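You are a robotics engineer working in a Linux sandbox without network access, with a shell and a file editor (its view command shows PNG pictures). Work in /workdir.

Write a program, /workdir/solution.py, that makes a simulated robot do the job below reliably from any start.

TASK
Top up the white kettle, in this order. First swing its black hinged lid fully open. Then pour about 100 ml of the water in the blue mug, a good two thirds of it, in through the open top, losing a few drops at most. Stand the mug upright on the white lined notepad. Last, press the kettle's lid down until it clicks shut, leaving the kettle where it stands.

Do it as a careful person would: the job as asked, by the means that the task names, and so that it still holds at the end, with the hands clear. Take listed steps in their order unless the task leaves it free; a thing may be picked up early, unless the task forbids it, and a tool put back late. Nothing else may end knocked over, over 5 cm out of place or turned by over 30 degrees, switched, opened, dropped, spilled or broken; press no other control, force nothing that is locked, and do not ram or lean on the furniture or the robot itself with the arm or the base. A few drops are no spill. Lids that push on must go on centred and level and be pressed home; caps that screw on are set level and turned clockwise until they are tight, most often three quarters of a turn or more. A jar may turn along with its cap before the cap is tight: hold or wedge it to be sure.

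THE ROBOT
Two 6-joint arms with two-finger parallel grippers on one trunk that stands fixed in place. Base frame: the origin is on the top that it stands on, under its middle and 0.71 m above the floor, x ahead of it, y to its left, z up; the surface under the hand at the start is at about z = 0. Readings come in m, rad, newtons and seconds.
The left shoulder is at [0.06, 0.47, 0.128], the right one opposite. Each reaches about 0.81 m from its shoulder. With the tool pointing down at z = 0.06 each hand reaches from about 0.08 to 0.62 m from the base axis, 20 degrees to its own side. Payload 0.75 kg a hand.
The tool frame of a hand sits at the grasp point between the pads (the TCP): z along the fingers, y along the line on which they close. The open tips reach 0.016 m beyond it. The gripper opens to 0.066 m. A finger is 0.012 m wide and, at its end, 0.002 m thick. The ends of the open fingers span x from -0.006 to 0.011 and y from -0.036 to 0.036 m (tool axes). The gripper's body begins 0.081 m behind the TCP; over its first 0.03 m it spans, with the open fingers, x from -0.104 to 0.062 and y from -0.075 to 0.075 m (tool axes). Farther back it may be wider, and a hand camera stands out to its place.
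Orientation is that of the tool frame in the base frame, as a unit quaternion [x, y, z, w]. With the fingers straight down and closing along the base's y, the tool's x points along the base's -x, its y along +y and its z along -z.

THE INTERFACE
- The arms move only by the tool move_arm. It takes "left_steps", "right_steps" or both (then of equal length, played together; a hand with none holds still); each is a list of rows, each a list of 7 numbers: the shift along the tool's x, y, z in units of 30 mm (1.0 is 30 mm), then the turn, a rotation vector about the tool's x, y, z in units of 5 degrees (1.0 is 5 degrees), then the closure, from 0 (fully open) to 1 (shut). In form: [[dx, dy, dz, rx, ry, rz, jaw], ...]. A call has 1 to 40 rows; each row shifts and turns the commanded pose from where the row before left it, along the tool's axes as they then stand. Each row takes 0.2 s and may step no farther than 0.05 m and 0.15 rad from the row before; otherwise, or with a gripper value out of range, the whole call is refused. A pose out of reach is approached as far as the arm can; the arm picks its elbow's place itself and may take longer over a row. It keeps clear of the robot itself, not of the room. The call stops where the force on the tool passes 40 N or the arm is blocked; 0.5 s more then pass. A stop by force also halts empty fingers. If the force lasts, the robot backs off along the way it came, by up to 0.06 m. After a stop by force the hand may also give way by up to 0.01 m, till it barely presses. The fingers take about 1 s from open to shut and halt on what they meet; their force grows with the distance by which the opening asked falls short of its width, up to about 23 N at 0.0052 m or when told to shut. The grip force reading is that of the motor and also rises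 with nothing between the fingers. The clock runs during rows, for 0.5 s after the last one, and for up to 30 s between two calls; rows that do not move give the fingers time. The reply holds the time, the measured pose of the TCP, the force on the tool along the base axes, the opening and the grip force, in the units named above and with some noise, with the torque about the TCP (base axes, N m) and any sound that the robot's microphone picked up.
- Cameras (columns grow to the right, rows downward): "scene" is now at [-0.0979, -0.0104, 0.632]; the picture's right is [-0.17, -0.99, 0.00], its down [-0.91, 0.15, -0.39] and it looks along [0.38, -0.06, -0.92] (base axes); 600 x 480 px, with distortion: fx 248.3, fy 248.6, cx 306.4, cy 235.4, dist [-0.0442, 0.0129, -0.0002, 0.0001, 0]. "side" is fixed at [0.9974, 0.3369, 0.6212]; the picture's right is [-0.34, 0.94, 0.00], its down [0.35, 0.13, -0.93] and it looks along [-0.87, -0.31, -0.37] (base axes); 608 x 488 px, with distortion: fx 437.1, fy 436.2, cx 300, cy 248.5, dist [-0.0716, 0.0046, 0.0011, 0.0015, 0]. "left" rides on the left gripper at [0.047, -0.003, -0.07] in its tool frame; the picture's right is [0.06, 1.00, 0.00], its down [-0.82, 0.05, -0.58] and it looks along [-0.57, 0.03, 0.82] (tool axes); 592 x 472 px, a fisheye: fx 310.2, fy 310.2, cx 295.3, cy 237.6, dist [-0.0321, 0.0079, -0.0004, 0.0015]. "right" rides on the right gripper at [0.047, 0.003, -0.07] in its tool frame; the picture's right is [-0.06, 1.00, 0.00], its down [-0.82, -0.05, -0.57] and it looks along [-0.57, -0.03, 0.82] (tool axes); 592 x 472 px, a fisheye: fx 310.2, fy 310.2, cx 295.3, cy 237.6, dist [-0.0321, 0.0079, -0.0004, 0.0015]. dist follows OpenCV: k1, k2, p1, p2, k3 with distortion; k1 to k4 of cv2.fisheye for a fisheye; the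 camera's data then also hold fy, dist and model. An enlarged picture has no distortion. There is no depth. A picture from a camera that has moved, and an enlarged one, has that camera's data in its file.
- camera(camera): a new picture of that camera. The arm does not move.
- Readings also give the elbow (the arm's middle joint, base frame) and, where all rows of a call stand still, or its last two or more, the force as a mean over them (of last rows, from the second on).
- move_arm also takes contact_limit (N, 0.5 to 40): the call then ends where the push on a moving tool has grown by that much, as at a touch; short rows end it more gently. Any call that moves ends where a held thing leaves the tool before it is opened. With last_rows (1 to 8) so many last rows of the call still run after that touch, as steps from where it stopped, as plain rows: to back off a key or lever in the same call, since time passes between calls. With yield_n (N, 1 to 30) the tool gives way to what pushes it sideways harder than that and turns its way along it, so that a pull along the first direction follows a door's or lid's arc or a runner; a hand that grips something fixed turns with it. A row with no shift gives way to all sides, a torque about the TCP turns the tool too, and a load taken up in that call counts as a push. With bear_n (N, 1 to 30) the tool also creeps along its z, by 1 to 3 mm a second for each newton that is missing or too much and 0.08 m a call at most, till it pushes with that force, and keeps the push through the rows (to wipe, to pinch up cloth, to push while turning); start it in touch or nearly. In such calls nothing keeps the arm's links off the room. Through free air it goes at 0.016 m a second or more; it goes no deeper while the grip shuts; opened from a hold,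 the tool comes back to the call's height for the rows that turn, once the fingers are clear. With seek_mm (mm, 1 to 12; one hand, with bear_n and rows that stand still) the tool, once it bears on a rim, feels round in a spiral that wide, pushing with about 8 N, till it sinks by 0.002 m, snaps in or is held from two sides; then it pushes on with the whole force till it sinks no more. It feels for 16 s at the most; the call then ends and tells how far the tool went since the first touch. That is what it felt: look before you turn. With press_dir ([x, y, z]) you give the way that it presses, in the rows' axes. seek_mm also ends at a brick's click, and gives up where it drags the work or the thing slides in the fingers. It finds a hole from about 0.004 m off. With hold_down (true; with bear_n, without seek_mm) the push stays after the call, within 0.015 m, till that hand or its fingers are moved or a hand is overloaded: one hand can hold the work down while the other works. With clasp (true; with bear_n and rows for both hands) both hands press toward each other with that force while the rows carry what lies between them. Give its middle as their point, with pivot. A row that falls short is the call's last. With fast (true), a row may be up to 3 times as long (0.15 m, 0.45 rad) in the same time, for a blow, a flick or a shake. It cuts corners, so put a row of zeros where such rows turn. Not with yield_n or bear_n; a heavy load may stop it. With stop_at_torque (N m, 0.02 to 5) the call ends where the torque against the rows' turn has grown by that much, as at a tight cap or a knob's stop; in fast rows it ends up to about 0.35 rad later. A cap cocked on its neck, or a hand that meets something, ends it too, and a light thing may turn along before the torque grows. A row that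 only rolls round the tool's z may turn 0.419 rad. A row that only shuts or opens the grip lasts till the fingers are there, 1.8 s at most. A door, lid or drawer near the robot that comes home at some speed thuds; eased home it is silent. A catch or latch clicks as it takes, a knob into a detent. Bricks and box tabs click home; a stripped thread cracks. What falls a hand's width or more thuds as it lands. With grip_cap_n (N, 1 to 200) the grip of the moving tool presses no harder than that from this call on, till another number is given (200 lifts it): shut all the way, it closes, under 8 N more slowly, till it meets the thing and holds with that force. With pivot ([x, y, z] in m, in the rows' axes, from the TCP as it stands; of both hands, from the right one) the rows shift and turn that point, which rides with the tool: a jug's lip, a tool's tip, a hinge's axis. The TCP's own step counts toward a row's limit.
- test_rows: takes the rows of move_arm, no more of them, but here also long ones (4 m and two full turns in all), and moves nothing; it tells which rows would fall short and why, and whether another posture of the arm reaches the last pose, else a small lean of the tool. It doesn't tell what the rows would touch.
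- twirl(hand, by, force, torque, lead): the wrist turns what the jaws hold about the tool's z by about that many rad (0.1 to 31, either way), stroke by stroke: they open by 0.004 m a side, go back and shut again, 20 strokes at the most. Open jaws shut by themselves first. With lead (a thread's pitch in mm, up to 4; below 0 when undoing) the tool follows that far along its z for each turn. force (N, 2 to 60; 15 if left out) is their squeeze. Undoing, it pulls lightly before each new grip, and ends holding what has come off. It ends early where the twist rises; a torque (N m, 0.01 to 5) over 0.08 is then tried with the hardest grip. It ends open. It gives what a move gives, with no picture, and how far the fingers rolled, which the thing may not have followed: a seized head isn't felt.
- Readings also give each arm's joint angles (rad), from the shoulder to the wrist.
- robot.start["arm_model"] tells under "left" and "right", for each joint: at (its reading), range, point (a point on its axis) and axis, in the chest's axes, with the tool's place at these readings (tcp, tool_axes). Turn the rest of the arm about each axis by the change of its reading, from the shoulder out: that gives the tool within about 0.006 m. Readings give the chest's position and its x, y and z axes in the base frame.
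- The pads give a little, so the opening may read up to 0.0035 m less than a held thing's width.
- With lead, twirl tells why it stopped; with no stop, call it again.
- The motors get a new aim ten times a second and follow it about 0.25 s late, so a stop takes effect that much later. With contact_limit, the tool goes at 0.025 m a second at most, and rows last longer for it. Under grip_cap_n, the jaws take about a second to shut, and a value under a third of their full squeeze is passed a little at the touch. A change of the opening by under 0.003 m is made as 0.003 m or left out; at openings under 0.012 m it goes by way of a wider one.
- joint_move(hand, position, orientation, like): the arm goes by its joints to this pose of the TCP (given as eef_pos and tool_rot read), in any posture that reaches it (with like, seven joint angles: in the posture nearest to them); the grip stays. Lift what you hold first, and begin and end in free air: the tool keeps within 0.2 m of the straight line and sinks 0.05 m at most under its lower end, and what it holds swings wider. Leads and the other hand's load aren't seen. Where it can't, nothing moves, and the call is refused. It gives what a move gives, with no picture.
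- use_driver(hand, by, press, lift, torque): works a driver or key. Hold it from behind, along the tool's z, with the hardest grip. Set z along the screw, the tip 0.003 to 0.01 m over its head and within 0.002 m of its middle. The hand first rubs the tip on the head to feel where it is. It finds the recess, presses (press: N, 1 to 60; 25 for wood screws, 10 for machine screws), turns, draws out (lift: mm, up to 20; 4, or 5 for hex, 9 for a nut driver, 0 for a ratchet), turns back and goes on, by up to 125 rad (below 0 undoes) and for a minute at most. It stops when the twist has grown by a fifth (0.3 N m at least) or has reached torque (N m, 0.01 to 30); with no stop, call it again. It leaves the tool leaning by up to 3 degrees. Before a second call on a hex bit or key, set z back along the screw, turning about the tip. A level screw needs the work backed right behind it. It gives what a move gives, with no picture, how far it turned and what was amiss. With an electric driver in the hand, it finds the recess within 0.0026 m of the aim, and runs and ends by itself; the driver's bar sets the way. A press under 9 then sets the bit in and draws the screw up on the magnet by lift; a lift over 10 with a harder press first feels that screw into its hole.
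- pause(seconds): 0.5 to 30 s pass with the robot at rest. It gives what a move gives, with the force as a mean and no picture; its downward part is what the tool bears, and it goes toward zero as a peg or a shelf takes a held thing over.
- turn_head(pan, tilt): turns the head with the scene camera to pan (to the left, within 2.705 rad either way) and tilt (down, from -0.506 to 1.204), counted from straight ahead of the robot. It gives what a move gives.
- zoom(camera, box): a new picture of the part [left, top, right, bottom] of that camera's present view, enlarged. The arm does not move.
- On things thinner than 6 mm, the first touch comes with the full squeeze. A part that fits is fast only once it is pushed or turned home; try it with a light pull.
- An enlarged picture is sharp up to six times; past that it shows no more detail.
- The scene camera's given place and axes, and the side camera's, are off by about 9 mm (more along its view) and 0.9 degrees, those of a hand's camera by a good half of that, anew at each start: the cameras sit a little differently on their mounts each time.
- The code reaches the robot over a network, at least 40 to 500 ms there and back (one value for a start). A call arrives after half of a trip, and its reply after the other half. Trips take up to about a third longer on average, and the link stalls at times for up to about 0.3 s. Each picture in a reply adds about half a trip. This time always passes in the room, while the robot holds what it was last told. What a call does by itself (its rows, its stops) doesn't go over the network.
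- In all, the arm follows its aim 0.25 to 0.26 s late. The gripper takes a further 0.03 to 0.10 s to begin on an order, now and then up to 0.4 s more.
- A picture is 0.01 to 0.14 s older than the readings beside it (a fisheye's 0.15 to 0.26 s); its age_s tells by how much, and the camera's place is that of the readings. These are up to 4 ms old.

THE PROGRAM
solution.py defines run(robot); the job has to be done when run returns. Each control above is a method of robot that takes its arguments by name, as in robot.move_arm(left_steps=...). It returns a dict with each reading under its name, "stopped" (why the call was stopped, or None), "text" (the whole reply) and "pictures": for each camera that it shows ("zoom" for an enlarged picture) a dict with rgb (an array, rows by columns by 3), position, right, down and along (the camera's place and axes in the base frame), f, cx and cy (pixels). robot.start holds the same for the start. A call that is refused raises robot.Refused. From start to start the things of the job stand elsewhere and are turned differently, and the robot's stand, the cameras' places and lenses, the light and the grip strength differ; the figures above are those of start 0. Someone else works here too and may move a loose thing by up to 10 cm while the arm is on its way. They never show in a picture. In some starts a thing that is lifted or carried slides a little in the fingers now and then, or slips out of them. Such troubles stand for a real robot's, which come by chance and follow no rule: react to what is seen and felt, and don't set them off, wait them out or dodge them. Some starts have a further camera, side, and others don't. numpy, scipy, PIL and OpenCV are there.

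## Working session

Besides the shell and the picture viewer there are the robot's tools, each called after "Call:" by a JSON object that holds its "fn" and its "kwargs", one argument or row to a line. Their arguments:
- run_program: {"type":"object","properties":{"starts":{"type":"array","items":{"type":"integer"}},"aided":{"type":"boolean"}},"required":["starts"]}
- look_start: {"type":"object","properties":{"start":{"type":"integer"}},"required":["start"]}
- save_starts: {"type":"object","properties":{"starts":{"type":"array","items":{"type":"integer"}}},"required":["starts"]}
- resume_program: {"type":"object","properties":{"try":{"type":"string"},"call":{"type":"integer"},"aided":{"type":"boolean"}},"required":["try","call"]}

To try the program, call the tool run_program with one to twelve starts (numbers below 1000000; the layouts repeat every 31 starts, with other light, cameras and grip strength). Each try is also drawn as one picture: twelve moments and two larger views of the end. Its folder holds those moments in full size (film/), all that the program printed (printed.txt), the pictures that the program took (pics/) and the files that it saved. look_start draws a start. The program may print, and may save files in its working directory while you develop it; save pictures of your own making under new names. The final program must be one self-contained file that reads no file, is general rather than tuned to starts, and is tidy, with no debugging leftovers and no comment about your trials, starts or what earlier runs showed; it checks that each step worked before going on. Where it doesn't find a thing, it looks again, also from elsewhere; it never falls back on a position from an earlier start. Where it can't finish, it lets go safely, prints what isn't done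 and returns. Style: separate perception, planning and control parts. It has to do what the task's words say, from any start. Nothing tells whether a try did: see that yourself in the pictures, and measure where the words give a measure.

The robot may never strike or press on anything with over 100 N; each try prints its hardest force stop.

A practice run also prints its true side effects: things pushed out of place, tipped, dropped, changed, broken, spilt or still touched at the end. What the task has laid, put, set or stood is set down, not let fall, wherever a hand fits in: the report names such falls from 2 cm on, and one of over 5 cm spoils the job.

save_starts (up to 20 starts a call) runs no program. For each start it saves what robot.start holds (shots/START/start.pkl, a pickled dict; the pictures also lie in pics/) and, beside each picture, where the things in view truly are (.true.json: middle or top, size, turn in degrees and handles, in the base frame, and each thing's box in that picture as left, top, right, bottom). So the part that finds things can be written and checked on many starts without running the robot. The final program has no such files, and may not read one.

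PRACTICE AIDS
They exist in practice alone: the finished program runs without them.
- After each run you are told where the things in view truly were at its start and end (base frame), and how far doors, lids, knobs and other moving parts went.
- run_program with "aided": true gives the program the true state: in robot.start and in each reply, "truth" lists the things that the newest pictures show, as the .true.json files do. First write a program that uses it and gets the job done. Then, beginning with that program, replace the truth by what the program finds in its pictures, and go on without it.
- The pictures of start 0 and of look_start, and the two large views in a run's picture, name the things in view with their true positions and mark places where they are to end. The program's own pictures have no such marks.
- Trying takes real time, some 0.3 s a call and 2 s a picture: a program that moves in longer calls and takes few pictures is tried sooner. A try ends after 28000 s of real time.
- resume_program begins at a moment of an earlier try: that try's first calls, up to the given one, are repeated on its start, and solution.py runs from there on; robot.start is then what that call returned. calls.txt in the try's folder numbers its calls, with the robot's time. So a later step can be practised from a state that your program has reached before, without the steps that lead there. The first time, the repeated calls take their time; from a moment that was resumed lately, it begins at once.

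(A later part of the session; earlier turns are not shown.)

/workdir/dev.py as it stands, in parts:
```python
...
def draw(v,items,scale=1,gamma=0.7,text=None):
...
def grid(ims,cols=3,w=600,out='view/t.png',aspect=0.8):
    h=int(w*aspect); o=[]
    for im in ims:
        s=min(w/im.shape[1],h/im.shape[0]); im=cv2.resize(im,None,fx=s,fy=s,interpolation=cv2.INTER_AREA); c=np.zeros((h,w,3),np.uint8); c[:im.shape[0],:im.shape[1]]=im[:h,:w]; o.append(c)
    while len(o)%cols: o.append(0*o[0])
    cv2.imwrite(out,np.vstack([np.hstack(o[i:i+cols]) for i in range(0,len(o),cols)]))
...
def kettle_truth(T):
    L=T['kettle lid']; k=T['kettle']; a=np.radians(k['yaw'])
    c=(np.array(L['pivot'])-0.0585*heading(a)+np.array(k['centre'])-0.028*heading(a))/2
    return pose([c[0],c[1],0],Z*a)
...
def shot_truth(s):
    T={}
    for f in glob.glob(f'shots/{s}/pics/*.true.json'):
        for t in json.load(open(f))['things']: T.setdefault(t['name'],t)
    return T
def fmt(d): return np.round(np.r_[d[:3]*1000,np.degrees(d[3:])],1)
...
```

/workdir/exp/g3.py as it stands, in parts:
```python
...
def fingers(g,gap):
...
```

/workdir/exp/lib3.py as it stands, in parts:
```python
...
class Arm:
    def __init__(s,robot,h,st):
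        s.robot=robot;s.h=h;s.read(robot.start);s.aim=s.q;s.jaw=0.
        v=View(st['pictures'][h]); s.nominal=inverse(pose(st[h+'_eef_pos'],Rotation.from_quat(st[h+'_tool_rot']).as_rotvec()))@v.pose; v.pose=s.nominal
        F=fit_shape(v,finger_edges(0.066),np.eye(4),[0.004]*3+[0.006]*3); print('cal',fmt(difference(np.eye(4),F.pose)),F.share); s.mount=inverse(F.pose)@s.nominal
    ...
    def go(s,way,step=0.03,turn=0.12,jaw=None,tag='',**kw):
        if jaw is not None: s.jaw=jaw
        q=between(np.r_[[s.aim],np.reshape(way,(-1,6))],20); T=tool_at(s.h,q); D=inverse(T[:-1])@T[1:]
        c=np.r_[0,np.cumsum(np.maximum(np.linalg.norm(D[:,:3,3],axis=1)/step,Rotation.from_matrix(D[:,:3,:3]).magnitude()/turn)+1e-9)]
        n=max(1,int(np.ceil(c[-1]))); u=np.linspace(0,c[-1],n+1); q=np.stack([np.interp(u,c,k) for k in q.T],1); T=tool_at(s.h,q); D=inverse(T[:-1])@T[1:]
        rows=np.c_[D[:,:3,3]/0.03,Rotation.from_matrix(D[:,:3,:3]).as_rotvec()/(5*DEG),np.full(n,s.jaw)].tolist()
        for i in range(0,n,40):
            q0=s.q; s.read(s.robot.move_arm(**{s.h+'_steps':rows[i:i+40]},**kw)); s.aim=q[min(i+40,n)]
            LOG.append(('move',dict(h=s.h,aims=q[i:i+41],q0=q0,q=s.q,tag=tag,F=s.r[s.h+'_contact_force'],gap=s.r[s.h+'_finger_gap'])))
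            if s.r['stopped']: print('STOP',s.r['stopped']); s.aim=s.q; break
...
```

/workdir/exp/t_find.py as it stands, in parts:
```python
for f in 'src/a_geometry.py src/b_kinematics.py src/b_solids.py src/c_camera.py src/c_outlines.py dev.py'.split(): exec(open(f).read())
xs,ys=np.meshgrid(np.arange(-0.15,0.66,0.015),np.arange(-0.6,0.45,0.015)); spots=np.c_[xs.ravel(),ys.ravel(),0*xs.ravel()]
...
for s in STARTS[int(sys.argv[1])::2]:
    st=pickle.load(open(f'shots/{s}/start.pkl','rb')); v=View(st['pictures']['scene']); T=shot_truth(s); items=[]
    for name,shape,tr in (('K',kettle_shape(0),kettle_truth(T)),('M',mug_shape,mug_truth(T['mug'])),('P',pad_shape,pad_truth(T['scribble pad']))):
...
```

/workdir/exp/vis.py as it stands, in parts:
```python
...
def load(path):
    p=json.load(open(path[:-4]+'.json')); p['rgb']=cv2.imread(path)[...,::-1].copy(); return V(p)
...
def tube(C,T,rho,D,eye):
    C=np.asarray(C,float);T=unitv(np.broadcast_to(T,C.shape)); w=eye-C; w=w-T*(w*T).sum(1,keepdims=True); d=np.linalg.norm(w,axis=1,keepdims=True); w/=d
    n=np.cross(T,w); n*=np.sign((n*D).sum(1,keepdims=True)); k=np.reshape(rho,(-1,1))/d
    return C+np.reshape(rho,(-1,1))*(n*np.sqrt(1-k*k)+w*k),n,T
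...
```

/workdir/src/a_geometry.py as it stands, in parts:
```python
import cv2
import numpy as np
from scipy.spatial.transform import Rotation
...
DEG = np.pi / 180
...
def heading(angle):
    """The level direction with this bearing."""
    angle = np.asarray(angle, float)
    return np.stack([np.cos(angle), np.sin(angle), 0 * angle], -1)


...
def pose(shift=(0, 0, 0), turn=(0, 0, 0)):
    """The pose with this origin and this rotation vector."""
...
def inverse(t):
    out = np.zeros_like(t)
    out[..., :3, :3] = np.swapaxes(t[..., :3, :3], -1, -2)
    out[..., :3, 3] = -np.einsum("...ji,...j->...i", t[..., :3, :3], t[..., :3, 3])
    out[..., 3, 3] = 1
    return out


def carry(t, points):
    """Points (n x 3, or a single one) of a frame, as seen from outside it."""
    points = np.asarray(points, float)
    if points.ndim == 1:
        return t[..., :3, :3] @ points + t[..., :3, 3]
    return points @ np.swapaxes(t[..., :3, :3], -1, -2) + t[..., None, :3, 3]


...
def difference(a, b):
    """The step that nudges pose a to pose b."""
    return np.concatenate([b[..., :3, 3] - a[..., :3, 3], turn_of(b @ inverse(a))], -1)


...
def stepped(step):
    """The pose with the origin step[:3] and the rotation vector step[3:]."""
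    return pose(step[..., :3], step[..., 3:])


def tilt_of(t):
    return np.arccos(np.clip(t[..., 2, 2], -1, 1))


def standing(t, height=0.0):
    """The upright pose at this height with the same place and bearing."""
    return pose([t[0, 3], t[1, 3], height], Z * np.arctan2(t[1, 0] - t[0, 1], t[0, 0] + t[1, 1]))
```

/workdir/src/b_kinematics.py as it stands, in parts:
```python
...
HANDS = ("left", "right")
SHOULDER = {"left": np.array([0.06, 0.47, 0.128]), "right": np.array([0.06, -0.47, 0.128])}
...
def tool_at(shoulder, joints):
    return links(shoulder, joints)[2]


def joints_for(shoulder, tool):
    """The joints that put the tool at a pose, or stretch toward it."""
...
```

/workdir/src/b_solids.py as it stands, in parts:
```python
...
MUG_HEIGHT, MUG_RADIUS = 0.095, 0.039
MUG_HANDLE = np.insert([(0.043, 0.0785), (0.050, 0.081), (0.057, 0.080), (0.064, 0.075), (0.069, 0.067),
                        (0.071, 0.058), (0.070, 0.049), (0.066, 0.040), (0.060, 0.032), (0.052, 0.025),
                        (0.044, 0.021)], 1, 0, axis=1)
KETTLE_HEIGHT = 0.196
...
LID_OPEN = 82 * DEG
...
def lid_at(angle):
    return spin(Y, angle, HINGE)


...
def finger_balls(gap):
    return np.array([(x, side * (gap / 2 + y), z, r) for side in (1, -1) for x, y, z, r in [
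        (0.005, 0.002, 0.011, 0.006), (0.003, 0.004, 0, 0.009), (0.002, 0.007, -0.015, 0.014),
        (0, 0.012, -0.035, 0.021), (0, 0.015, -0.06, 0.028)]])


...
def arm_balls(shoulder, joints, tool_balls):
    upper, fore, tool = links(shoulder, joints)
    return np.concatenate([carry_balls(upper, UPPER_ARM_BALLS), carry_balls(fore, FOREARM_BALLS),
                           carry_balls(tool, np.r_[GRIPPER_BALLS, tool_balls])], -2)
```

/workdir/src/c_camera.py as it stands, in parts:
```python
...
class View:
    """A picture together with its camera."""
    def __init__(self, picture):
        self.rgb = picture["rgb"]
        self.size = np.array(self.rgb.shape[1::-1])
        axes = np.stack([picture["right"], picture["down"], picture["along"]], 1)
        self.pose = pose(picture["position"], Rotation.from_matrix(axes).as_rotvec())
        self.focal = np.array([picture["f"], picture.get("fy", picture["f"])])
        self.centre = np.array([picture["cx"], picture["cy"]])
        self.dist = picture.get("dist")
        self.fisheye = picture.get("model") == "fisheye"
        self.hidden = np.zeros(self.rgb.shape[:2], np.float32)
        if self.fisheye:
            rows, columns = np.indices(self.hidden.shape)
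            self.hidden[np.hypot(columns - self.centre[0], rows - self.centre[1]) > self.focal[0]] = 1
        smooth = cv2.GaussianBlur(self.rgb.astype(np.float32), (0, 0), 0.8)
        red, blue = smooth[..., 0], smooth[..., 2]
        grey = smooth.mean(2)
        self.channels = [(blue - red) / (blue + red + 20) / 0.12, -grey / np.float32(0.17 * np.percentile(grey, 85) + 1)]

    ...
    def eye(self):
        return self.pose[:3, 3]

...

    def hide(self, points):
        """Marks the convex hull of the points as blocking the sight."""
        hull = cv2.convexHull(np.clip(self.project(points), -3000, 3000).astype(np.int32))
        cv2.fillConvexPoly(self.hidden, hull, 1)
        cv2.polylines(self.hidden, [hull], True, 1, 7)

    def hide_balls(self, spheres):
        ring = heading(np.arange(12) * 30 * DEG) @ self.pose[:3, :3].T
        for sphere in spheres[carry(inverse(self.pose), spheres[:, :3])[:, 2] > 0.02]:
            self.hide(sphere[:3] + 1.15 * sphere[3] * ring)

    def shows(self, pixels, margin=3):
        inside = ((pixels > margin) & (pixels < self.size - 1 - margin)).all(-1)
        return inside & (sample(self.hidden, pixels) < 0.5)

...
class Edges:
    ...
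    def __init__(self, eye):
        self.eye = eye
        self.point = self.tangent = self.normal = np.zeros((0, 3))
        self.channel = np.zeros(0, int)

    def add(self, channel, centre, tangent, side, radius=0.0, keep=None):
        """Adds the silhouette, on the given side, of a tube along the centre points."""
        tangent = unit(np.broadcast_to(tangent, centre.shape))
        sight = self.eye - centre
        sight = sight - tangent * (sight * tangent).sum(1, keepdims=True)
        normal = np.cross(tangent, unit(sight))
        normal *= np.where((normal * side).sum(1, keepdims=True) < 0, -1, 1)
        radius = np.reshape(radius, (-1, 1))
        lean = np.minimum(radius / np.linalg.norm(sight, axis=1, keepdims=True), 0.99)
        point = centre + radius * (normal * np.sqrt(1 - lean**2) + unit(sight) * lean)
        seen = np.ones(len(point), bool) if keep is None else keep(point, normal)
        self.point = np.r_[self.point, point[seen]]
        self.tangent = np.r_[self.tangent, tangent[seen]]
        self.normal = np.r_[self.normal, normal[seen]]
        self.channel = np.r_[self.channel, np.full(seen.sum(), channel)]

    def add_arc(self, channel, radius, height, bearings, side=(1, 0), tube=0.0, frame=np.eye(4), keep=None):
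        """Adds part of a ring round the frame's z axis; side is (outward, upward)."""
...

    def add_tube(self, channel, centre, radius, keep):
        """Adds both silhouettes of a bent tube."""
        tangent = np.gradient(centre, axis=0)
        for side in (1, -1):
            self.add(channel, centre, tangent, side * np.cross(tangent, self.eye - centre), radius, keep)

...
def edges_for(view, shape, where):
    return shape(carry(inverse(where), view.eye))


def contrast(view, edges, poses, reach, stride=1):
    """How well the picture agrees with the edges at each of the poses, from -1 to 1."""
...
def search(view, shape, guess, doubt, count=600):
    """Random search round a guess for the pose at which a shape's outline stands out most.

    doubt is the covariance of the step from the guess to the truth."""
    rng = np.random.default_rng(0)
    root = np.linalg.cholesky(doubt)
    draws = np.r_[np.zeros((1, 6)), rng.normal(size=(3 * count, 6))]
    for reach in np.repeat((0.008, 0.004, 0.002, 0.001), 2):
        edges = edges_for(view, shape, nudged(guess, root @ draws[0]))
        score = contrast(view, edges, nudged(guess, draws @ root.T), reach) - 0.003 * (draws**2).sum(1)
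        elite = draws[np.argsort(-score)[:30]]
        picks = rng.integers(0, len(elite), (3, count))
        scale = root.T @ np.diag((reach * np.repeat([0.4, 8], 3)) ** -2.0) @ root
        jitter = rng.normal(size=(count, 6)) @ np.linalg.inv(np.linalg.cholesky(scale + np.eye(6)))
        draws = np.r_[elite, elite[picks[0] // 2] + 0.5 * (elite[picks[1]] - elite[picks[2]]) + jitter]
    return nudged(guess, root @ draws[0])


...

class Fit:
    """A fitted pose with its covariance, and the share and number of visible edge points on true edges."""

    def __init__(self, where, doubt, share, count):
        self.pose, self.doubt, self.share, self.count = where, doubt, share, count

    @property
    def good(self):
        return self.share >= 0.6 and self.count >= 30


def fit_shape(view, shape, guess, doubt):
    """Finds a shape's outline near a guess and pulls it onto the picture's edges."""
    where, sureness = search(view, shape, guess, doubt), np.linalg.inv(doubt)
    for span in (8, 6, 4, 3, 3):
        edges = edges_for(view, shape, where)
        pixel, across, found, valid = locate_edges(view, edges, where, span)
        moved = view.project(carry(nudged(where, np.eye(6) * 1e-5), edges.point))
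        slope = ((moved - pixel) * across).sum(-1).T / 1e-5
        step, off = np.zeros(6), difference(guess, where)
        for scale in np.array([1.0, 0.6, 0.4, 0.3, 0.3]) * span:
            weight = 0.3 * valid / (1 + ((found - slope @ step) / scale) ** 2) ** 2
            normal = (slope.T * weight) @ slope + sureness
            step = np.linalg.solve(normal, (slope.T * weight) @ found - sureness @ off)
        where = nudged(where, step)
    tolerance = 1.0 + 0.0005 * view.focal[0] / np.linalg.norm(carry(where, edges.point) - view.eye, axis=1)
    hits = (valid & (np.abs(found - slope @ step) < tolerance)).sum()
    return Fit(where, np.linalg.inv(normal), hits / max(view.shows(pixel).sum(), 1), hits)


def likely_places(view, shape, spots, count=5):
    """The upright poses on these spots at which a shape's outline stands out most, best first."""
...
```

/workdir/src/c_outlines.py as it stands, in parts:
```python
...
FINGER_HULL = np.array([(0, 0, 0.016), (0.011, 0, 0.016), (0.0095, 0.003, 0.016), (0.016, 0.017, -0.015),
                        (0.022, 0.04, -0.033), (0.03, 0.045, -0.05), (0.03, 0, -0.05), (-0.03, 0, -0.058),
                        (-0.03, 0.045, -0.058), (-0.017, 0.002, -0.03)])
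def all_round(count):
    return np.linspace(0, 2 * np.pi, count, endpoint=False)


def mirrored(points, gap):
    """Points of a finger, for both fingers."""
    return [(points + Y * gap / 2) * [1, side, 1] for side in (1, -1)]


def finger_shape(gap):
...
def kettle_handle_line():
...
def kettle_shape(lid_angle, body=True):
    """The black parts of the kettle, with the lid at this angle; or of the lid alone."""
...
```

```bash
cd /workdir; python - <<'E'
p='src/c_camera.py'; s=open(p).read()
s=s.replace('''        self.channel = np.zeros(0, int)

''','''        self.channel, self.handle = np.zeros(0, int), np.zeros(0, bool)

''')
s=s.replace('''side, radius=0.0, keep=None):
        """Adds the sil''','''side, radius=0.0, keep=None, handle=False):
        """Adds the sil''')
s=s.replace('''np.full(seen.sum(), channel)]
''','''np.full(seen.sum(), channel)]
        self.handle = np.r_[self.handle, np.full(seen.sum(), handle)]
''')
s=s.replace('''    def add_tube(self, channel, centre, radius, keep):
        """Adds both silhouettes of a bent tube."""''','''    def add_handle(self, channel, centre, radius, keep):
        """Adds both silhouettes of a bent tube."""''')
s=s.replace('''self.eye - centre), radius, keep)''','''self.eye - centre), radius, keep, handle=True)''')
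s=s[:s.index('class Fit:')]+'''class Fit:
    """A fitted pose with its covariance. Of the edge points in sight, hits tells which lie on true edges."""

    def __init__(self, where, doubt, hits, handle):
        self.pose, self.doubt = where, doubt
        self.count, self.share = hits.sum(), hits.sum() / max(len(hits), 1)
        self.handle_share = hits[handle].mean() if handle.sum() >= 8 else None
        self.good = self.count >= 30 and self.share >= 0.6 and (self.handle_share is None or self.handle_share >= 0.4)


'''+s[s.index('def fit_shape'):]
s=s.replace('''    hits = (valid & (np.abs(found - slope @ step) < tolerance)).sum()
    return Fit(where, np.linalg.inv(normal), hits / max(view.shows(pixel).sum(), 1), hits)''','''    hits, shown = valid & (np.abs(found - slope @ step) < tolerance), view.shows(pixel)
    return Fit(where, np.linalg.inv(normal), hits[shown], edges.handle[shown])''')
s=s.replace("for reach in np.repeat((0.008, 0.004, 0.002, 0.001), 2):","for reach in (0.012, 0.009, 0.007, 0.005, 0.004, 0.003, 0.002, 0.0015, 0.001):")
open(p,'w').write(s)
p='src/c_outlines.py'; s=open(p).read().replace('add_tube','add_handle'); open(p,'w').write(s)
E
cat > src/d_survey.py <<'E'
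# =====================================================================================
# Perception: the survey, a Kalman filter over the robot's own errors and the things' places
# =====================================================================================

MIDDLE = {"kettle": 0.17 * Z, "mug": 0.07 * Z, "pad": 0.01 * Z}  # of what pictures show of each thing


def spread_of(metres, degrees):
    return np.r_[np.broadcast_to(metres, 3), np.broadcast_to(degrees, 3) * DEG]


def on_table(metres, degrees):
    """The doubt about a thing that stands upright at a known height."""
    return spread_of([metres, metres, 0], [0, 0, degrees])


class Survey:
    """The joints read with offsets, and the arms' stands and the cameras sit a little off.

    Every fitted outline tells something about these errors as well as about the thing."""

    def __init__(self, start):
        self.slots, self.anchors = {}, {}
        self.state, self.jitter, self.doubt = np.zeros(0), np.zeros(0), np.zeros((0, 0))
        self.read, self.gap, self.mounts = {}, {}, {}
        self.holder, self.lid = None, 0.0
        self.take_readings(start)
        self.forget("scene", spread_of([0.007, 0.007, 0.012], 0.7), spread_of(0.0005, 0.05))
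        for hand in HANDS:
            self.forget((hand, "joints"), np.array([1.2, 0.5, 0.5, 2.5, 2.5, 2.5]) * DEG, np.repeat([0.1, 0.15], 3) * DEG)
            self.forget((hand, "stand"), [0.01, 0.01, 0.001], np.full(3, 0.0002))
            self.forget((hand, "mount"), spread_of(0.005, 0.45), spread_of(0.0003, 0.1))
            self.mounts[hand] = inverse(tool_at(SHOULDER[hand], self.read[hand])) @ View(start["pictures"][hand]).pose

    def take_readings(self, reply):
        for hand in HANDS:
            tool = pose(reply[hand + "_eef_pos"], Rotation.from_quat(reply[hand + "_tool_rot"]).as_rotvec())
            self.read[hand], self.gap[hand] = joints_for(SHOULDER[hand], tool), reply[hand + "_finger_gap"]

    def forget(self, name, spread, jitter):
        """Starts a block of the state afresh. Jitter is the part that differs from picture to picture."""
        if name not in self.slots:
            size = len(spread)
            self.slots[name] = slice(len(self.state), len(self.state) + size)
            self.state, self.jitter, self.doubt = (np.pad(a, (0, size)) for a in (self.state, self.jitter, self.doubt))
        slot = self.slots[name]
        self.state[slot], self.jitter[slot], self.doubt[slot], self.doubt[:, slot] = 0, jitter, 0, 0
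        self.loosen(name, spread)

    def loosen(self, name, spread):
        self.doubt[self.slots[name], self.slots[name]] += np.diag(np.square(spread))

    def put(self, name, anchor, spread):
        """Supposes a thing at this pose: in the base frame or, for the held mug, in the tool's."""
        self.anchors[name] = anchor
        self.forget(name, spread, spread_of(0.0005, 0.4))

    def part(self, name, state=None):
        return (self.state if state is None else state)[..., self.slots[name]]

    def shoulder(self, hand, state=None):
        return SHOULDER[hand] + self.part((hand, "stand"), state)

    def joints(self, hand):
        return self.read[hand] + self.part((hand, "joints"))

    def tool(self, hand, state=None, read=None):
        read = self.read[hand] if read is None else read
        return tool_at(self.shoulder(hand, state), read + self.part((hand, "joints"), state))

    def mount(self, hand, state=None):
        return self.mounts[hand] @ stepped(self.part((hand, "mount"), state))

    def place(self, name, state=None):
        own = self.anchors[name] @ pose(MIDDLE[name]) @ stepped(self.part(name, state)) @ pose(-MIDDLE[name])
        return self.tool(self.holder, state) @ own if name == "mug" and self.holder else own

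    def grip(self):
        """The pose of the tool in the frame of the mug that it holds."""
        return inverse(self.place("mug")) @ self.tool(self.holder)

    def take_mug(self, hand):
        self.put("mug", inverse(self.tool(hand)) @ self.place("mug"), spread_of(0.003, 3))
        self.holder = hand

    def leave_mug(self, height):
        self.put("mug", standing(self.place("mug"), height), on_table(0.006, 4))
        self.holder = None

    def shape(self, name):
        return {"kettle": kettle_shape(self.lid), "mug": mug_shape, "pad": pad_shape}[name]

    def view(self, camera, picture):
        """Wraps a picture; its camera's pose becomes a function of the state."""
        view = View(picture)
        given, view.name = view.pose, camera
        if camera == "scene":
            view.camera = lambda state: given @ stepped(self.part("scene", state))
        else:
            self.read[camera] = read = joints_for(SHOULDER[camera], given @ inverse(self.mounts[camera]))
            view.camera = lambda state: self.tool(camera, state, read) @ self.mount(camera, state)
        view.pose = view.camera(self.state)
        return view

    def mask(self, view, name):
        """Marks what stands between the camera and the named thing."""
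        view.pose = view.camera(self.state)
        view.uncover()
        for hand in HANDS:
            if view.name == hand:
                for finger in mirrored(FINGER_HULL, self.gap[hand]):
                    view.hide(carry(self.tool(hand), finger))
            elif view.name == "scene":
                view.hide_balls(arm_balls(self.shoulder(hand), self.joints(hand), finger_balls(self.gap[hand])))
        if name not in self.anchors:
            return
        away = {other: np.linalg.norm(carry(self.place(other), MIDDLE[other]) - view.eye) for other in self.anchors}
        for other, hulls in (("mug", MUG_HULLS), ("kettle", kettle_hulls(self.lid))):
            if other in away and other != name and (name == "pad" or away[other] < away[name]):
                for hull in hulls:
                    view.hide(carry(self.place(other), hull))

    def fit(self, view, shape, place):
        """Fits a shape whose pose is a function of the state. Returns the fit and a call that adopts it."""
        view.pose = view.camera(self.state)
        guess, trials = place(self.state), self.state + 1e-5 * np.eye(len(self.state))
        slope = difference(guess, view.pose @ inverse(view.camera(trials)) @ place(trials)).T / 1e-5
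        doubt = slope @ (self.doubt + np.diag(self.jitter**2)) @ slope.T
        fit = fit_shape(view, shape, guess, doubt)

        def adopt():
            gain = self.doubt @ slope.T @ np.linalg.inv(doubt)
            self.state = self.state + gain @ difference(guess, fit.pose)
            self.doubt = self.doubt - gain @ (doubt - fit.doubt) @ gain.T
            view.pose = view.camera(self.state)

        return fit, adopt

    def observe_fingers(self, view):
        """Learns where a hand's camera sits from the outline of its own fingers."""
        fit, adopt = self.fit(view, finger_shape(self.gap[view.name]), lambda state: self.tool(view.name, state))
        if fit.good:
            adopt()

    def observe(self, view, name):
        """Learns from a picture of a thing. Tells whether the thing is about where it was supposed."""
        self.mask(view, name)
        self.last, adopt = self.fit(view, self.shape(name), lambda state: self.place(name, state))
        if self.last.good:
            adopt()
        return self.last.good

    def find(self, view, name, spots):
        """Seeks a standing thing on these spots, however it is turned. Tells whether it is there."""
        self.mask(view, name)
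        before, best = self.snapshot(), (0.0, None)
        for place in likely_places(view, self.shape(name), spots):
            self.put(name, standing(place, place[2, 3]), on_table(0.015, 9))
            fit, _ = self.fit(view, self.shape(name), lambda state: self.place(name, state))
            score = fit.good * contrast(view, edges_for(view, self.shape(name), fit.pose), fit.pose, 0.003)
            if score > best[0]:
                best = (score, standing(fit.pose, place[2, 3]))
        if best[1] is not None:
            self.put(name, best[1], on_table(0.03, 9))
            if self.observe(view, name):
                return True
        self.restore(before)
        return False

    def snapshot(self):
        return {key: copy.copy(value) for key, value in vars(self).items()}

    def restore(self, snapshot):
        vars(self).update(snapshot)


E
python - <<'E'
p='/workdir/src/c_camera.py'; s=open(p).read()
s=s.replace('''        self.hidden = np.zeros(self.rgb.shape[:2], np.float32)
        if self.fisheye:
            rows, columns = np.indices(self.hidden.shape)
            self.hidden[np.hypot(columns - self.centre[0], rows - self.centre[1]) > self.focal[0]] = 1
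''','''        self.uncover()
''')
s=s.replace('''    def hide(self, points):
        """Marks the convex hull of the points as blocking the sight."""
        hull =''','''    def uncover(self):
        """Marks nothing as hidden but a fisheye's blind corners."""
        rows, columns = np.indices(self.rgb.shape[:2])
        corners = np.hypot(columns - self.centre[0], rows - self.centre[1]) > self.focal[0]
        self.hidden = (corners & self.fisheye).astype(np.float32)

    def hide(self, points):
        """Marks the convex hull of the points as blocking the sight."""
        points = points[carry(inverse(self.pose), points)[:, 2] > (-0.05 if self.fisheye else 0.01)]
        if len(points) < 3:
            return
        hull =''')
s=s.replace("for sphere in spheres[carry(inverse(self.pose), spheres[:, :3])[:, 2] > 0.02]:","for sphere in spheres:")
open(p,'w').write(s)
p='/workdir/src/c_outlines.py'; s=open(p).read()
s=s.replace('''def mirrored(''','''def hoops(*rings):
    """Points on level rings, each given by its radius and height."""
    return np.concatenate([radius * heading(all_round(16)) + height * Z for radius, height in rings])


MUG_HULLS = [hoops((0.038, 0), (0.04, MUG_HEIGHT)), np.r_[MUG_HANDLE * [1.1, 1, 1] + 0.009 * Y, MUG_HANDLE * [1.1, 1, 1] - 0.009 * Y]]


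def kettle_hulls(lid_angle):
    handle = kettle_handle_line() * [1.1, 1, 1.06]
    return [np.r_[hoops((0.079, 0), (0.059, KETTLE_HEIGHT)), [(-0.08, 0, KETTLE_HEIGHT)]],
            np.r_[handle + 0.012 * Y, handle - 0.012 * Y], carry(lid_at(lid_angle), hoops((0.058, 0.195), (0.03, 0.225)))]


def mirrored(''')
open(p,'w').write(s)
p='/workdir/src/a_geometry.py'; s=open(p).read()
s=s.replace('import cv2\n','import copy\n\nimport cv2\n',1); open(p,'w').write(s)
E
cat > exp/t_survey.py <<'E'
for f in 'src/a_geometry.py src/b_kinematics.py src/b_solids.py src/c_camera.py src/c_outlines.py src/d_survey.py dev.py'.split(): exec(open(f).read())
xs,ys=np.meshgrid(np.arange(-0.15,0.66,0.015),np.arange(-0.6,0.45,0.015)); spots=np.c_[xs.ravel(),ys.ravel(),0*xs.ravel()]
s=int(sys.argv[1]); st=pickle.load(open(f'shots/{s}/start.pkl','rb')); S=Survey(st); T=shot_truth(s)
for h in HANDS: S.observe_fingers(S.view(h,st['pictures'][h])); print(h,fmt(S.part((h,'mount'))))
v=S.view('scene',st['pictures']['scene'])
for n in ('kettle','mug','pad'): print(n,S.find(v,n,spots))
def rep(T):
    o=[]
    if 'kettle lid' in T and 'kettle' in T: o.append(fmt(difference(kettle_truth(T),S.place('kettle')))[[0,1,5]])
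    if 'mug' in T:
        m=T['mug']; o.append(np.round((carry(S.place('mug'),[0.019,0,0.0475])-m['centre'])*1000,1)); o.append(round(float(tilt_of(S.place('mug'))/DEG-m['tilt']),1))
    return o
print(rep(T)); ims=[]
L=pickle.load(open(f'runs/013_start{s}/log.pkl','rb')); n=0
for i,(k,r) in enumerate(L):
    if k=='move':
        S.gap[r['h']]=r['gap']; S.read[r['h']]=r['q']
        if r['tag']=='swing': S.loosen('kettle',on_table(0.003,1.5)); S.lid=LID_OPEN
        if r['h']=='right' and r['gap']<0.01 and not S.holder: S.take_mug('right')
    if k in('look','scene'):
        cam=r.get('h','scene'); v=S.view(cam,r['pic'])
        if cam=='left' and S.gap['left']<0.03: continue
        name='mug' if cam=='right' else 'kettle'; t=time.time(); ok=S.observe(v,name); f=S.last
        print(i,cam,name,ok,round(f.share,2),f.count,f.handle_share and round(f.handle_share,2),rep(r['truth']),np.round(S.part((cam,'joints'))/DEG,1) if cam!='scene' else '',round(time.time()-t,1))
        ims.append(draw(v,[(S.shape(name),S.place(name))],text=f'{i} {ok}'))
        if cam=='right' and S.holder:
            ok=S.observe(v,'kettle'); f=S.last; print('      K',ok,round(f.share,2),f.count,f.handle_share,rep(r['truth']))
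            if ok: ims.append(draw(v,[(S.shape('kettle'),S.place('kettle'))],text=f'{i} {ok}'))
grid(ims[:36],6,330,aspect=0.9,out=f'view/s{s}.png')
E
export OMP_NUM_THREADS=1; (python exp/t_survey.py 0 > /tmp/f0.txt 2>&1 &  python exp/t_survey.py 7 > /tmp/f1.txt 2>&1; wait); cat /tmp/f0.txt | head -60; cat /tmp/f1.txt | head -60
```

```text
left [-0.8  1.8  7.6  0.1  0.1  0.2]
right [-6.7 -3.9 -0.4 -0.1 -0.2 -0. ]
kettle True
mug True
pad True
[array([-11.7, -15.9,   1.6]), array([ -5.3, -16. ,  -0.5]), 0.0]
0 scene kettle True 0.97 98 0.93 [array([-11.8, -14.6,   1.5]), array([ -5.3, -13.8,  -0.5]), 0.0]  0.2
3 left kettle True 0.98 85 0.96 [array([-11.6, -11.3,   1.5]), array([ -4.8, -10.5,  -0.5]), 0.0] [-0.2  0.3  0.2 -0.7 -1.1 -0.5] 0.2
5 left kettle True 0.74 74 0.59 [array([-8.9, -8.8,  1.3]), array([-2.6, -7.6, -0.5]), 0.0] [-0.  -0.1 -0.   0.7 -0.1  0.5] 0.2
7 left kettle True 0.72 99 0.74 [array([-6.2, -7.9,  1.2]), array([-0.1, -6.5, -0.5]), 0.0] [-0.3 -0.6  0.5  2.3 -0.7  0.6] 0.3
9 left kettle True 0.76 91 0.95 [array([-5.4, -8.4,  1.1]), array([ 0.7, -6.9, -0.5]), 0.0] [-0.3 -0.5  0.3  2.6 -1.   0.7] 0.3
12 left kettle True 0.72 87 0.7 [array([-4.8, -8.8,  1.1]), array([ 1.2, -7.4, -0.5]), 0.0] [-0.5 -0.1 -0.1  2.7 -0.9  0.6] 0.3
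14 left kettle True 0.86 87 1.0 [array([-4.5, -8.9,  1.1]), array([ 1.5, -7.5, -0.5]), 0.0] [-0.4 -0.  -0.1  2.7 -1.   0.7] 0.2
16 left kettle True 0.85 88 0.96 [array([-4.5, -8.9,  1. ]), array([ 1.2, -7.4, -0.5]), 0.0] [-0.4 -0.  -0.1  2.7 -1.   0.9] 0.3
19 left kettle True 0.89 123 1.0 [array([-4.7, -9. ,  1. ]), array([ 1. , -7.4, -0.5]), 0.0] [-0.5 -0.1 -0.1  2.7 -1.   0.8] 0.3
21 left kettle True 0.9 44 None [array([-4.6, -8.9,  1. ]), array([ 1.1, -7.3, -0.5]), 0.0] [-0.4 -0.1 -0.1  2.8 -0.9  0.8] 0.2
27 left kettle True 0.89 33 None [array([-4.5, -8.9,  1. ]), array([ 1.2, -7.3, -0.5]), 0.0] [-0.4 -0.1 -0.   2.8 -1.   0.8] 0.2
42 left kettle True 0.84 48 None [array([-5.5, -7.7,  0.1]), array([ 1.2, -7.3, -0.5]), 0.0] [-0.4 -0.1 -0.1  2.8 -1.   0.8] 0.3
45 left kettle True 0.89 75 None [array([-5.7, -7.8,  0.6]), array([ 1.2, -7.4, -0.5]), 0.0] [-0.4 -0.1 -0.1  2.8 -1.   0.8] 0.4
47 left kettle True 0.89 92 0.92 [array([-5.4, -7.4,  0.6]), array([ 1.3, -7.4, -0.5]), 0.0] [-0.3 -0.1 -0.1  2.8 -1.   0.8] 0.3
49 left kettle True 0.91 87 0.77 [array([-5.3, -6.8,  0.6]), array([ 1.4, -7.3, -0.5]), 0.0] [-0.3 -0.2 -0.   2.8 -1.   0.9] 0.3
51 left kettle True 0.79 79 0.93 [array([-5.1, -7. ,  0.5]), array([ 1.4, -7.3, -0.5]), 0.0] [-0.3 -0.2  0.   2.8 -1.1  0.9] 0.3
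54 left kettle True 0.67 100 0.63 [array([-4.6, -7.4,  0.5]), array([ 1.5, -7.3, -0.5]), 0.0] [-0.3 -0.2 -0.1  2.8 -1.   0.9] 0.4
56 left kettle True 0.92 88 1.0 [array([-4.5, -7.7,  0.4]), array([ 1.5, -7.4, -0.5]), 0.0] [-0.3 -0.2 -0.1  2.8 -1.   1. ] 0.3
58 left kettle True 0.68 88 0.44 [array([-4.4, -7.8,  0.4]), array([ 1.5, -7.4, -0.5]), 0.0] [-0.3 -0.1 -0.1  2.8 -1.   1. ] 0.3
61 left kettle True 0.73 91 0.95 [array([-4.5, -7.8,  0.5]), array([ 1.5, -7.4, -0.5]), 0.0] [-0.3 -0.2 -0.   2.8 -1.   1. ] 0.3
63 left kettle True 0.82 133 0.9 [array([-4.5, -7.8,  0.5]), array([ 1.5, -7.4, -0.5]), 0.0] [-0.3 -0.2 -0.   2.8 -1.   1. ] 0.4
65 scene kettle True 0.8 114 0.93 [array([-4.9, -6.7,  0.4]), array([ 1.4, -4.7, -0.5]), 0.0]  0.3
68 right mug True 0.85 100 0.67 [array([-5.5, -5.5,  0.4]), array([ 1.2, -3.4, -0.5]), 0.0] [-0.5  0.2  0.2  1.6 -0.3  1.4] 0.3
70 right mug True 0.91 103 0.89 [array([-5.4, -5.5,  0.4]), array([ 1.3, -3.4, -0.5]), 0.0] [-0.5  0.2  0.2  1.5 -0.4  1.3] 0.2
74 right mug True 0.92 81 0.94 [array([-5.4, -5.5,  0.4]), array([ 1.6, -4.4, -0.8]), 0.1] [-0.5  0.2  0.2  1.5 -0.4  1.3] 0.2
      K False 0.0 0 None [array([-5.4, -5.5,  0.4]), array([ 1.6, -4.4, -0.8]), 0.1]
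76 right mug True 0.9 79 0.83 [array([-5.4, -5.5,  0.4]), array([ 2. , -3.3, -0.2]), -0.1] [-0.5  0.2  0.2  1.5 -0.4  1.3] 0.2
      K False 0.0 0 None [array([-5.4, -5.5,  0.4]), array([ 2. , -3.3, -0.2]), -0.1]
79 right mug True 0.91 80 0.94 [array([-5.4, -5.5,  0.4]), array([ 2.8, -1.9, -1.2]), -0.3] [-0.5  0.2  0.2  1.5 -0.4  1.3] 0.2
      K False 1.0 19 None [array([-5.4, -5.5,  0.4]), array([ 2.8, -1.9, -1.2]), -0.3]
81 right mug True 0.89 78 1.0 [array([-5.4, -5.5,  0.4]), array([ 3.6, -1.6, -0.7]), -0.1] [-0.5  0.2  0.2  1.5 -0.4  1.3] 0.2
      K False 0.0 0 None [array([-5.4, -5.5,  0.4]), array([ 3.6, -1.6, -0.7]), -0.1]
83 right mug True 0.89 78 0.94 [array([-5.4, -5.5,  0.4]), array([ 2.2, -1.9, -1.3]), -0.2] [-0.5  0.2  0.2  1.5 -0.4  1.3] 0.2
      K True 0.91 68 None [array([-6.7, -6.4,  0.2]), array([-1.9,  4. , -0.5]), -0.2]
85 right mug True 0.91 79 0.89 [array([-6.7, -6.4,  0.2]), array([ 2.7,  2.1, -1.9]), 0.1] [ 0.6 -0.   0.4  1.8 -0.3  2.2] 0.2
      K False 0.17 1 None [array([-6.7, -6.4,  0.2]), array([ 2.7,  2.1, -1.9]), 0.1]
87 right mug True 0.9 78 0.89 [array([-6.7, -6.4,  0.2]), array([-1.3,  3.1, -0.6]), -0.4] [ 0.6 -0.   0.4  1.8 -0.3  2.2] 0.2
      K False 0.95 18 None [array([-6.7, -6.4,  0.2]), array([-1.3,  3.1, -0.6]), -0.4]
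89 right mug True 0.93 81 1.0 [array([-6.7, -6.4,  0.2]), array([ 3.4,  2.3, -0.1]), -0.5] [ 0.6 -0.   0.4  1.8 -0.3  2.2] 0.2
      K False 0.0 0 None [array([-6.7, -6.4,  0.2]), array([ 3.4,  2.3, -0.1]), -0.5]
91 right mug True 0.87 76 0.72 [array([-6.7, -6.4,  0.2]), array([-2.1,  4.3,  0.6]), 0.4] [ 0.6 -0.   0.4  1.8 -0.3  2.2] 0.2
      K False 0.0 0 None [array([-6.7, -6.4,  0.2]), array([-2.1,  4.3,  0.6]), 0.4]
93 right mug True 0.9 78 0.89 [array([-6.7, -6.4,  0.2]), array([-0.8, -0.5, -0.4]), 0.2] [ 0.6 -0.   0.4  1.8 -0.3  2.2] 0.3
      K False 0.0 0 None [array([-6.7, -6.4,  0.2]), array([-0.8, -0.5, -0.4]), 0.2]
95 right mug True 0.92 80 1.0 [array([-6.7, -6.4,  0.2]), array([-1. ,  6.1,  0.1]), 0.3] [ 0.6 -0.   0.4  1.8 -0.3  2.2] 0.3
      K False 0.0 0 None [array([-6.7, -6.4,  0.2]), array([-1. ,  6.1,  0.1]), 0.3]
97 right mug True 0.95 84 0.89 [array([-6.7, -6.4,  0.2]), array([-1.7,  1. , -0.1]), 0.5] [ 0.6 -0.   0.4  1.8 -0.3  2.2] 0.2
      K True 0.93 38 None [array([-6.6, -6.6,  0.2]), array([-1.9, -0.2,  0.1]), 0.8]
99 right mug True 0.84 74 0.94 [array([-6.6, -6.6,  0.2]), array([-1.4, -0.1, -1.3]), -0.1] [ 0.4 -0.1  0.4  1.6  0.   2.7] 0.3
      K False 1.0 8 None [array([-6.6, -6.6,  0.2]), array([-1.4, -0.1, -1.3]), -0.1]
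101 right mug True 0.9 78 0.89 [array([-6.6, -6.6,  0.2]), array([-3.2, -0.1,  0.1]), -0.0] [ 0.4 -0.1  0.4  1.6  0.   2.7] 0.3
      K False 1.0 21 None [array([-6.6, -6.6,  0.2]), array([-3.2, -0.1,  0.1]), -0.0]
103 right mug True 0.93 81 0.94 [array([-6.6, -6.6,  0.2]), array([ 1. ,  0.8, -0.4]), 0.4] [ 0.4 -0.1  0.4  1.6  0.   2.7] 0.3
      K False 0.92 12 None [array([-6.6, -6.6,  0.2]), array([ 1. ,  0.8, -0.4]), 0.4]
left [  1.4   8.6 -15.   -0.1   0.1   0.3]
right [ 1.1  5.5 -3.6 -0.1  0.  -0.1]
kettle True
mug True
pad True
[array([ 2.4, -4.9,  0.5]), array([ 7.4, -1.6, -0.5]), 0.0]
0 scene kettle True 0.96 135 0.98 [array([ 0.9, -5.9,  0.2]), array([ 8.4, -1.2, -0.5]), 0.0]  0.3
3 left kettle True 0.97 74 1.0 [array([ 4.5, -7.2, -0. ]), array([11.5, -1.8, -0.5]), 0.0] [-0.3  0.3  0.2  0.6 -0.8 -1. ] 0.2
5 left kettle True 0.84 83 0.89 [array([ 1.8, -7.7, -0.1]), array([ 8.4, -2. , -0.5]), 0.0] [ 0.3  0.2 -0.  -1.7 -0.8 -1.1] 0.2
7 left kettle True 0.75 111 0.72 [array([ 0.7, -6.5, -0.2]), array([ 7.2, -0.5, -0.5]), 0.0] [ 1.  -0.   0.  -2.8  0.2 -0.4] 0.3
9 left kettle True 0.75 83 0.88 [array([-0. , -6.3, -0.1]), array([ 6.8, -0.8, -0.5]), 0.0] [ 0.7 -0.2  0.2 -2.8  0.3 -0.8] 0.3
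11 left kettle True 0.82 110 0.83 [array([-0.1, -5.6, -0.1]), array([ 6.7, -0.1, -0.5]), 0.0] [ 0.9 -0.3  0.3 -2.8  0.6 -0.6] 0.3
13 left kettle True 0.86 122 1.0 [array([ 0.1, -5.6, -0.1]), array([ 6.8,  0.1, -0.5]), 0.0] [ 1.  -0.3  0.3 -2.8  0.5 -0.6] 0.3
15 left kettle True 0.95 56 None [array([ 0.1, -5.6, -0.1]), array([ 6.8,  0. , -0.5]), 0.0] [ 1.  -0.2  0.3 -2.8  0.5 -0.6] 0.2
19 left kettle True 0.85 35 None [array([ 0. , -5.6, -0.1]), array([ 6.8, -0. , -0.5]), 0.0] [ 1.  -0.2  0.3 -2.8  0.5 -0.7] 0.2
34 left kettle True 0.85 53 None [array([ 0.3, -5.2,  2.2]), array([ 6.8, -0. , -0.5]), 0.0] [ 1.  -0.2  0.3 -2.8  0.5 -0.7] 0.3
37 left kettle True 0.82 66 None [array([-0.1, -4.7,  1. ]), array([ 6.8, -0. , -0.5]), 0.0] [ 1.  -0.3  0.3 -2.8  0.5 -0.7] 0.4
39 left kettle True 0.88 97 0.92 [array([-0.8, -4.8,  0.3]), array([ 6.7, -0.1, -0.5]), 0.0] [ 0.9 -0.3  0.4 -2.7  0.4 -0.8] 0.3
41 left kettle True 0.88 103 0.76 [array([-1. , -4.5, -0. ]), array([ 6.6, -0.1, -0.5]), 0.0] [ 0.9 -0.3  0.4 -2.7  0.4 -0.8] 0.3
43 left kettle True 0.72 60 0.9 [array([-0.8, -4.5, -0. ]), array([ 6.6, -0.2, -0.5]), 0.0] [ 0.9 -0.3  0.4 -2.7  0.4 -0.9] 0.3
46 left kettle False 0.59 81 None [array([-0.8, -4.5, -0. ]), array([ 6.6, -0.2, -0.5]), 0.0] [ 0.9 -0.3  0.4 -2.7  0.4 -0.9] 0.4
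48 left kettle True 0.83 111 0.88 [array([-0.9, -4.6,  0.1]), array([ 6.6, -0.1, -0.5]), 0.0] [ 0.9 -0.3  0.5 -2.7  0.4 -0.8] 0.3
50 left kettle True 0.91 125 1.0 [array([-0.8, -4.5,  0. ]), array([ 6.6, -0.1, -0.5]), 0.0] [ 0.9 -0.3  0.5 -2.7  0.4 -0.8] 0.4
52 scene kettle True 0.84 162 1.0 [array([-0.4, -4. , -0.1]), array([ 7.2,  1. , -0.5]), 0.0]  0.4
55 right mug True 0.92 100 0.88 [array([ 1.5, -4.7, -0.1]), array([ 9.4, -0. , -0.5]), 0.0] [ 0.5  0.3  0.2 -2.7 -5.4 -0.8] 0.2
57 right mug True 0.97 90 None [array([ 2.2, -4.6, -0. ]), array([10.3, -0.1, -0.5]), 0.0] [ 0.4  0.2  0.2 -2.9 -5.1 -0.9] 0.2
64 right mug True 1.0 64 None [array([ 2.2, -4.6, -0. ]), array([ 9.9,  0.6, -1.2]), -0.2] [ 0.4  0.2  0.2 -2.9 -5.1 -0.9] 0.2
      K False 0.7 7 None [array([ 2.2, -4.6, -0. ]), array([ 9.9,  0.6, -1.2]), -0.2]
66 right mug True 1.0 63 None [array([ 2.2, -4.6, -0. ]), array([ 8.4,  2.6, -1.2]), 0.4] [ 0.4  0.2  0.2 -2.9 -5.1 -0.9] 0.2
      K False 1.0 6 None [array([ 2.2, -4.6, -0. ]), array([ 8.4,  2.6, -1.2]), 0.4]
69 right mug True 1.0 63 None [array([ 2.2, -4.6, -0. ]), array([13.5,  1.6, -0.2]), -0.6] [ 0.4  0.2  0.2 -2.9 -5.1 -0.9] 0.2
      K False 0.67 12 0.875 [array([ 2.2, -4.6, -0. ]), array([13.5,  1.6, -0.2]), -0.6]
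71 right mug True 1.0 63 None [array([ 2.2, -4.6, -0. ]), array([11.6,  2.9,  0.2]), 0.6] [ 0.4  0.2  0.2 -2.9 -5.1 -0.9] 0.2
      K False 0.0 0 None [array([ 2.2, -4.6, -0. ]), array([11.6,  2.9,  0.2]), 0.6]
73 right mug True 1.0 63 None [array([ 2.2, -4.6, -0. ]), array([9.3, 2.1, 0.4]), 0.4] [ 0.4  0.2  0.2 -2.9 -5.1 -0.9] 0.2
      K False 0.95 20 None [array([ 2.2, -4.6, -0. ]), array([9.3, 2.1, 0.4]), 0.4]
75 right mug True 1.0 63 None [array([ 2.2, -4.6, -0. ]), array([11.3,  5.4, -0.1]), 0.8] [ 0.4  0.2  0.2 -2.9 -5.1 -0.9] 0.2
      K False 0.0 0 None [array([ 2.2, -4.6, -0. ]), array([11.3,  5.4, -0.1]), 0.8]
77 right mug True 1.0 63 None [array([ 2.2, -4.6, -0. ]), array([ 9. ,  3.5, -0.5]), 0.7] [ 0.4  0.2  0.2 -2.9 -5.1 -0.9] 0.2
      K False 0.95 18 None [array([ 2.2, -4.6, -0. ]), array([ 9. ,  3.5, -0.5]), 0.7]
79 right mug True 1.0 63 None [array([ 2.2, -4.6, -0. ]), array([12.1,  2.9, -0. ]), 0.6] [ 0.4  0.2  0.2 -2.9 -5.1 -0.9] 0.2
      K False 0.12 1 None [array([ 2.2, -4.6, -0. ]), array([12.1,  2.9, -0. ]), 0.6]
81 right mug True 1.0 63 None [array([ 2.2, -4.6, -0. ]), array([13.8,  2. , -0.6]), -0.4] [ 0.4  0.2  0.2 -2.9 -5.1 -0.9] 0.2
      K True 0.81 55 None [array([ 2.1, -5.2, -0.1]), array([11. ,  3.4,  0.2]), -0.7]
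83 right mug True 1.0 63 None [array([ 2.1, -5.2, -0.1]), array([ 5.8,  4.4, -1.7]), -0.0] [ 0.9  0.1  0.3 -3.1 -4.5 -3.3] 0.2
      K False 0.13 4 None [array([ 2.1, -5.2, -0.1]), array([ 5.8,  4.4, -1.7]), -0.0]
85 right mug True 0.95 60 None [array([ 2.1, -5.2, -0.1]), array([ 7.3,  3.4, -0.5]), 0.1] [ 0.9  0.1  0.3 -3.1 -4.5 -3.3] 0.2
      K True 0.72 38 None [array([ 2. , -5.6, -0.2]), array([ 4.1,  3.8, -0.7]), 0.1]
87 right mug True 1.0 63 None [array([ 2. , -5.6, -0.2]), array([ 2.1,  3.1, -1.1]), -0.7] [ 1.3 -0.   0.4 -3.3 -4.2 -2.5] 0.2
      K False 0.11 4 None [array([ 2. , -5.6, -0.2]), array([ 2.1,  3.1, -1.1]), -0.7]
89 right mug True 0.97 61 None [array([ 2. , -5.6, -0.2]), array([ 1.9, -2.3, -3.9]), -0.6] [ 1.3 -0.   0.4 -3.3 -4.2 -2.5] 0.2
      K False 0.65 22 None [array([ 2. , -5.6, -0.2]), array([ 1.9, -2.3, -3.9]), -0.6]
91 right mug True 0.95 59 None [array([ 2. , -5.6, -0.2]), array([ 3.5,  1.6, -1.5]), -0.5] [ 1.3 -0.   0.4 -3.3 -4.2 -2.5] 0.2
      K False 0.0 0 None [array([ 2. , -5.6, -0.2]), array([ 3.5,  1.6, -1.5]), -0.5]
93 right mug True 1.0 63 None [array([ 2. , -5.6, -0.2]), array([5. , 3.3, 0.2]), 0.7] [ 1.3 -0.   0.4 -3.3 -4.2 -2.5] 0.2
      K False 0.27 6 None [array([ 2. , -5.6, -0.2]), array([5. , 3.3, 0.2]), 0.7]
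95 right mug True 1.0 63 None [array([ 2. , -5.6, -0.2]), array([ 5.5,  4.1, -0.2]), -0.2] [ 1.3 -0.   0.4 -3.3 -4.2 -2.5] 0.2
      K False 0.33 1 None [array([ 2. , -5.6, -0.2]), array([ 5.5,  4.1, -0.2]), -0.2]
97 right mug True 1.0 63 None [array([ 2. , -5.6, -0.2]), array([6.4, 1.4, 0. ]), -0.0] [ 1.3 -0.   0.4 -3.3 -4.2 -2.5] 0.2
      K False 0.11 2 None [array([ 2. , -5.6, -0.2]), array([6.4, 1.4, 0. ]), -0.0]
```

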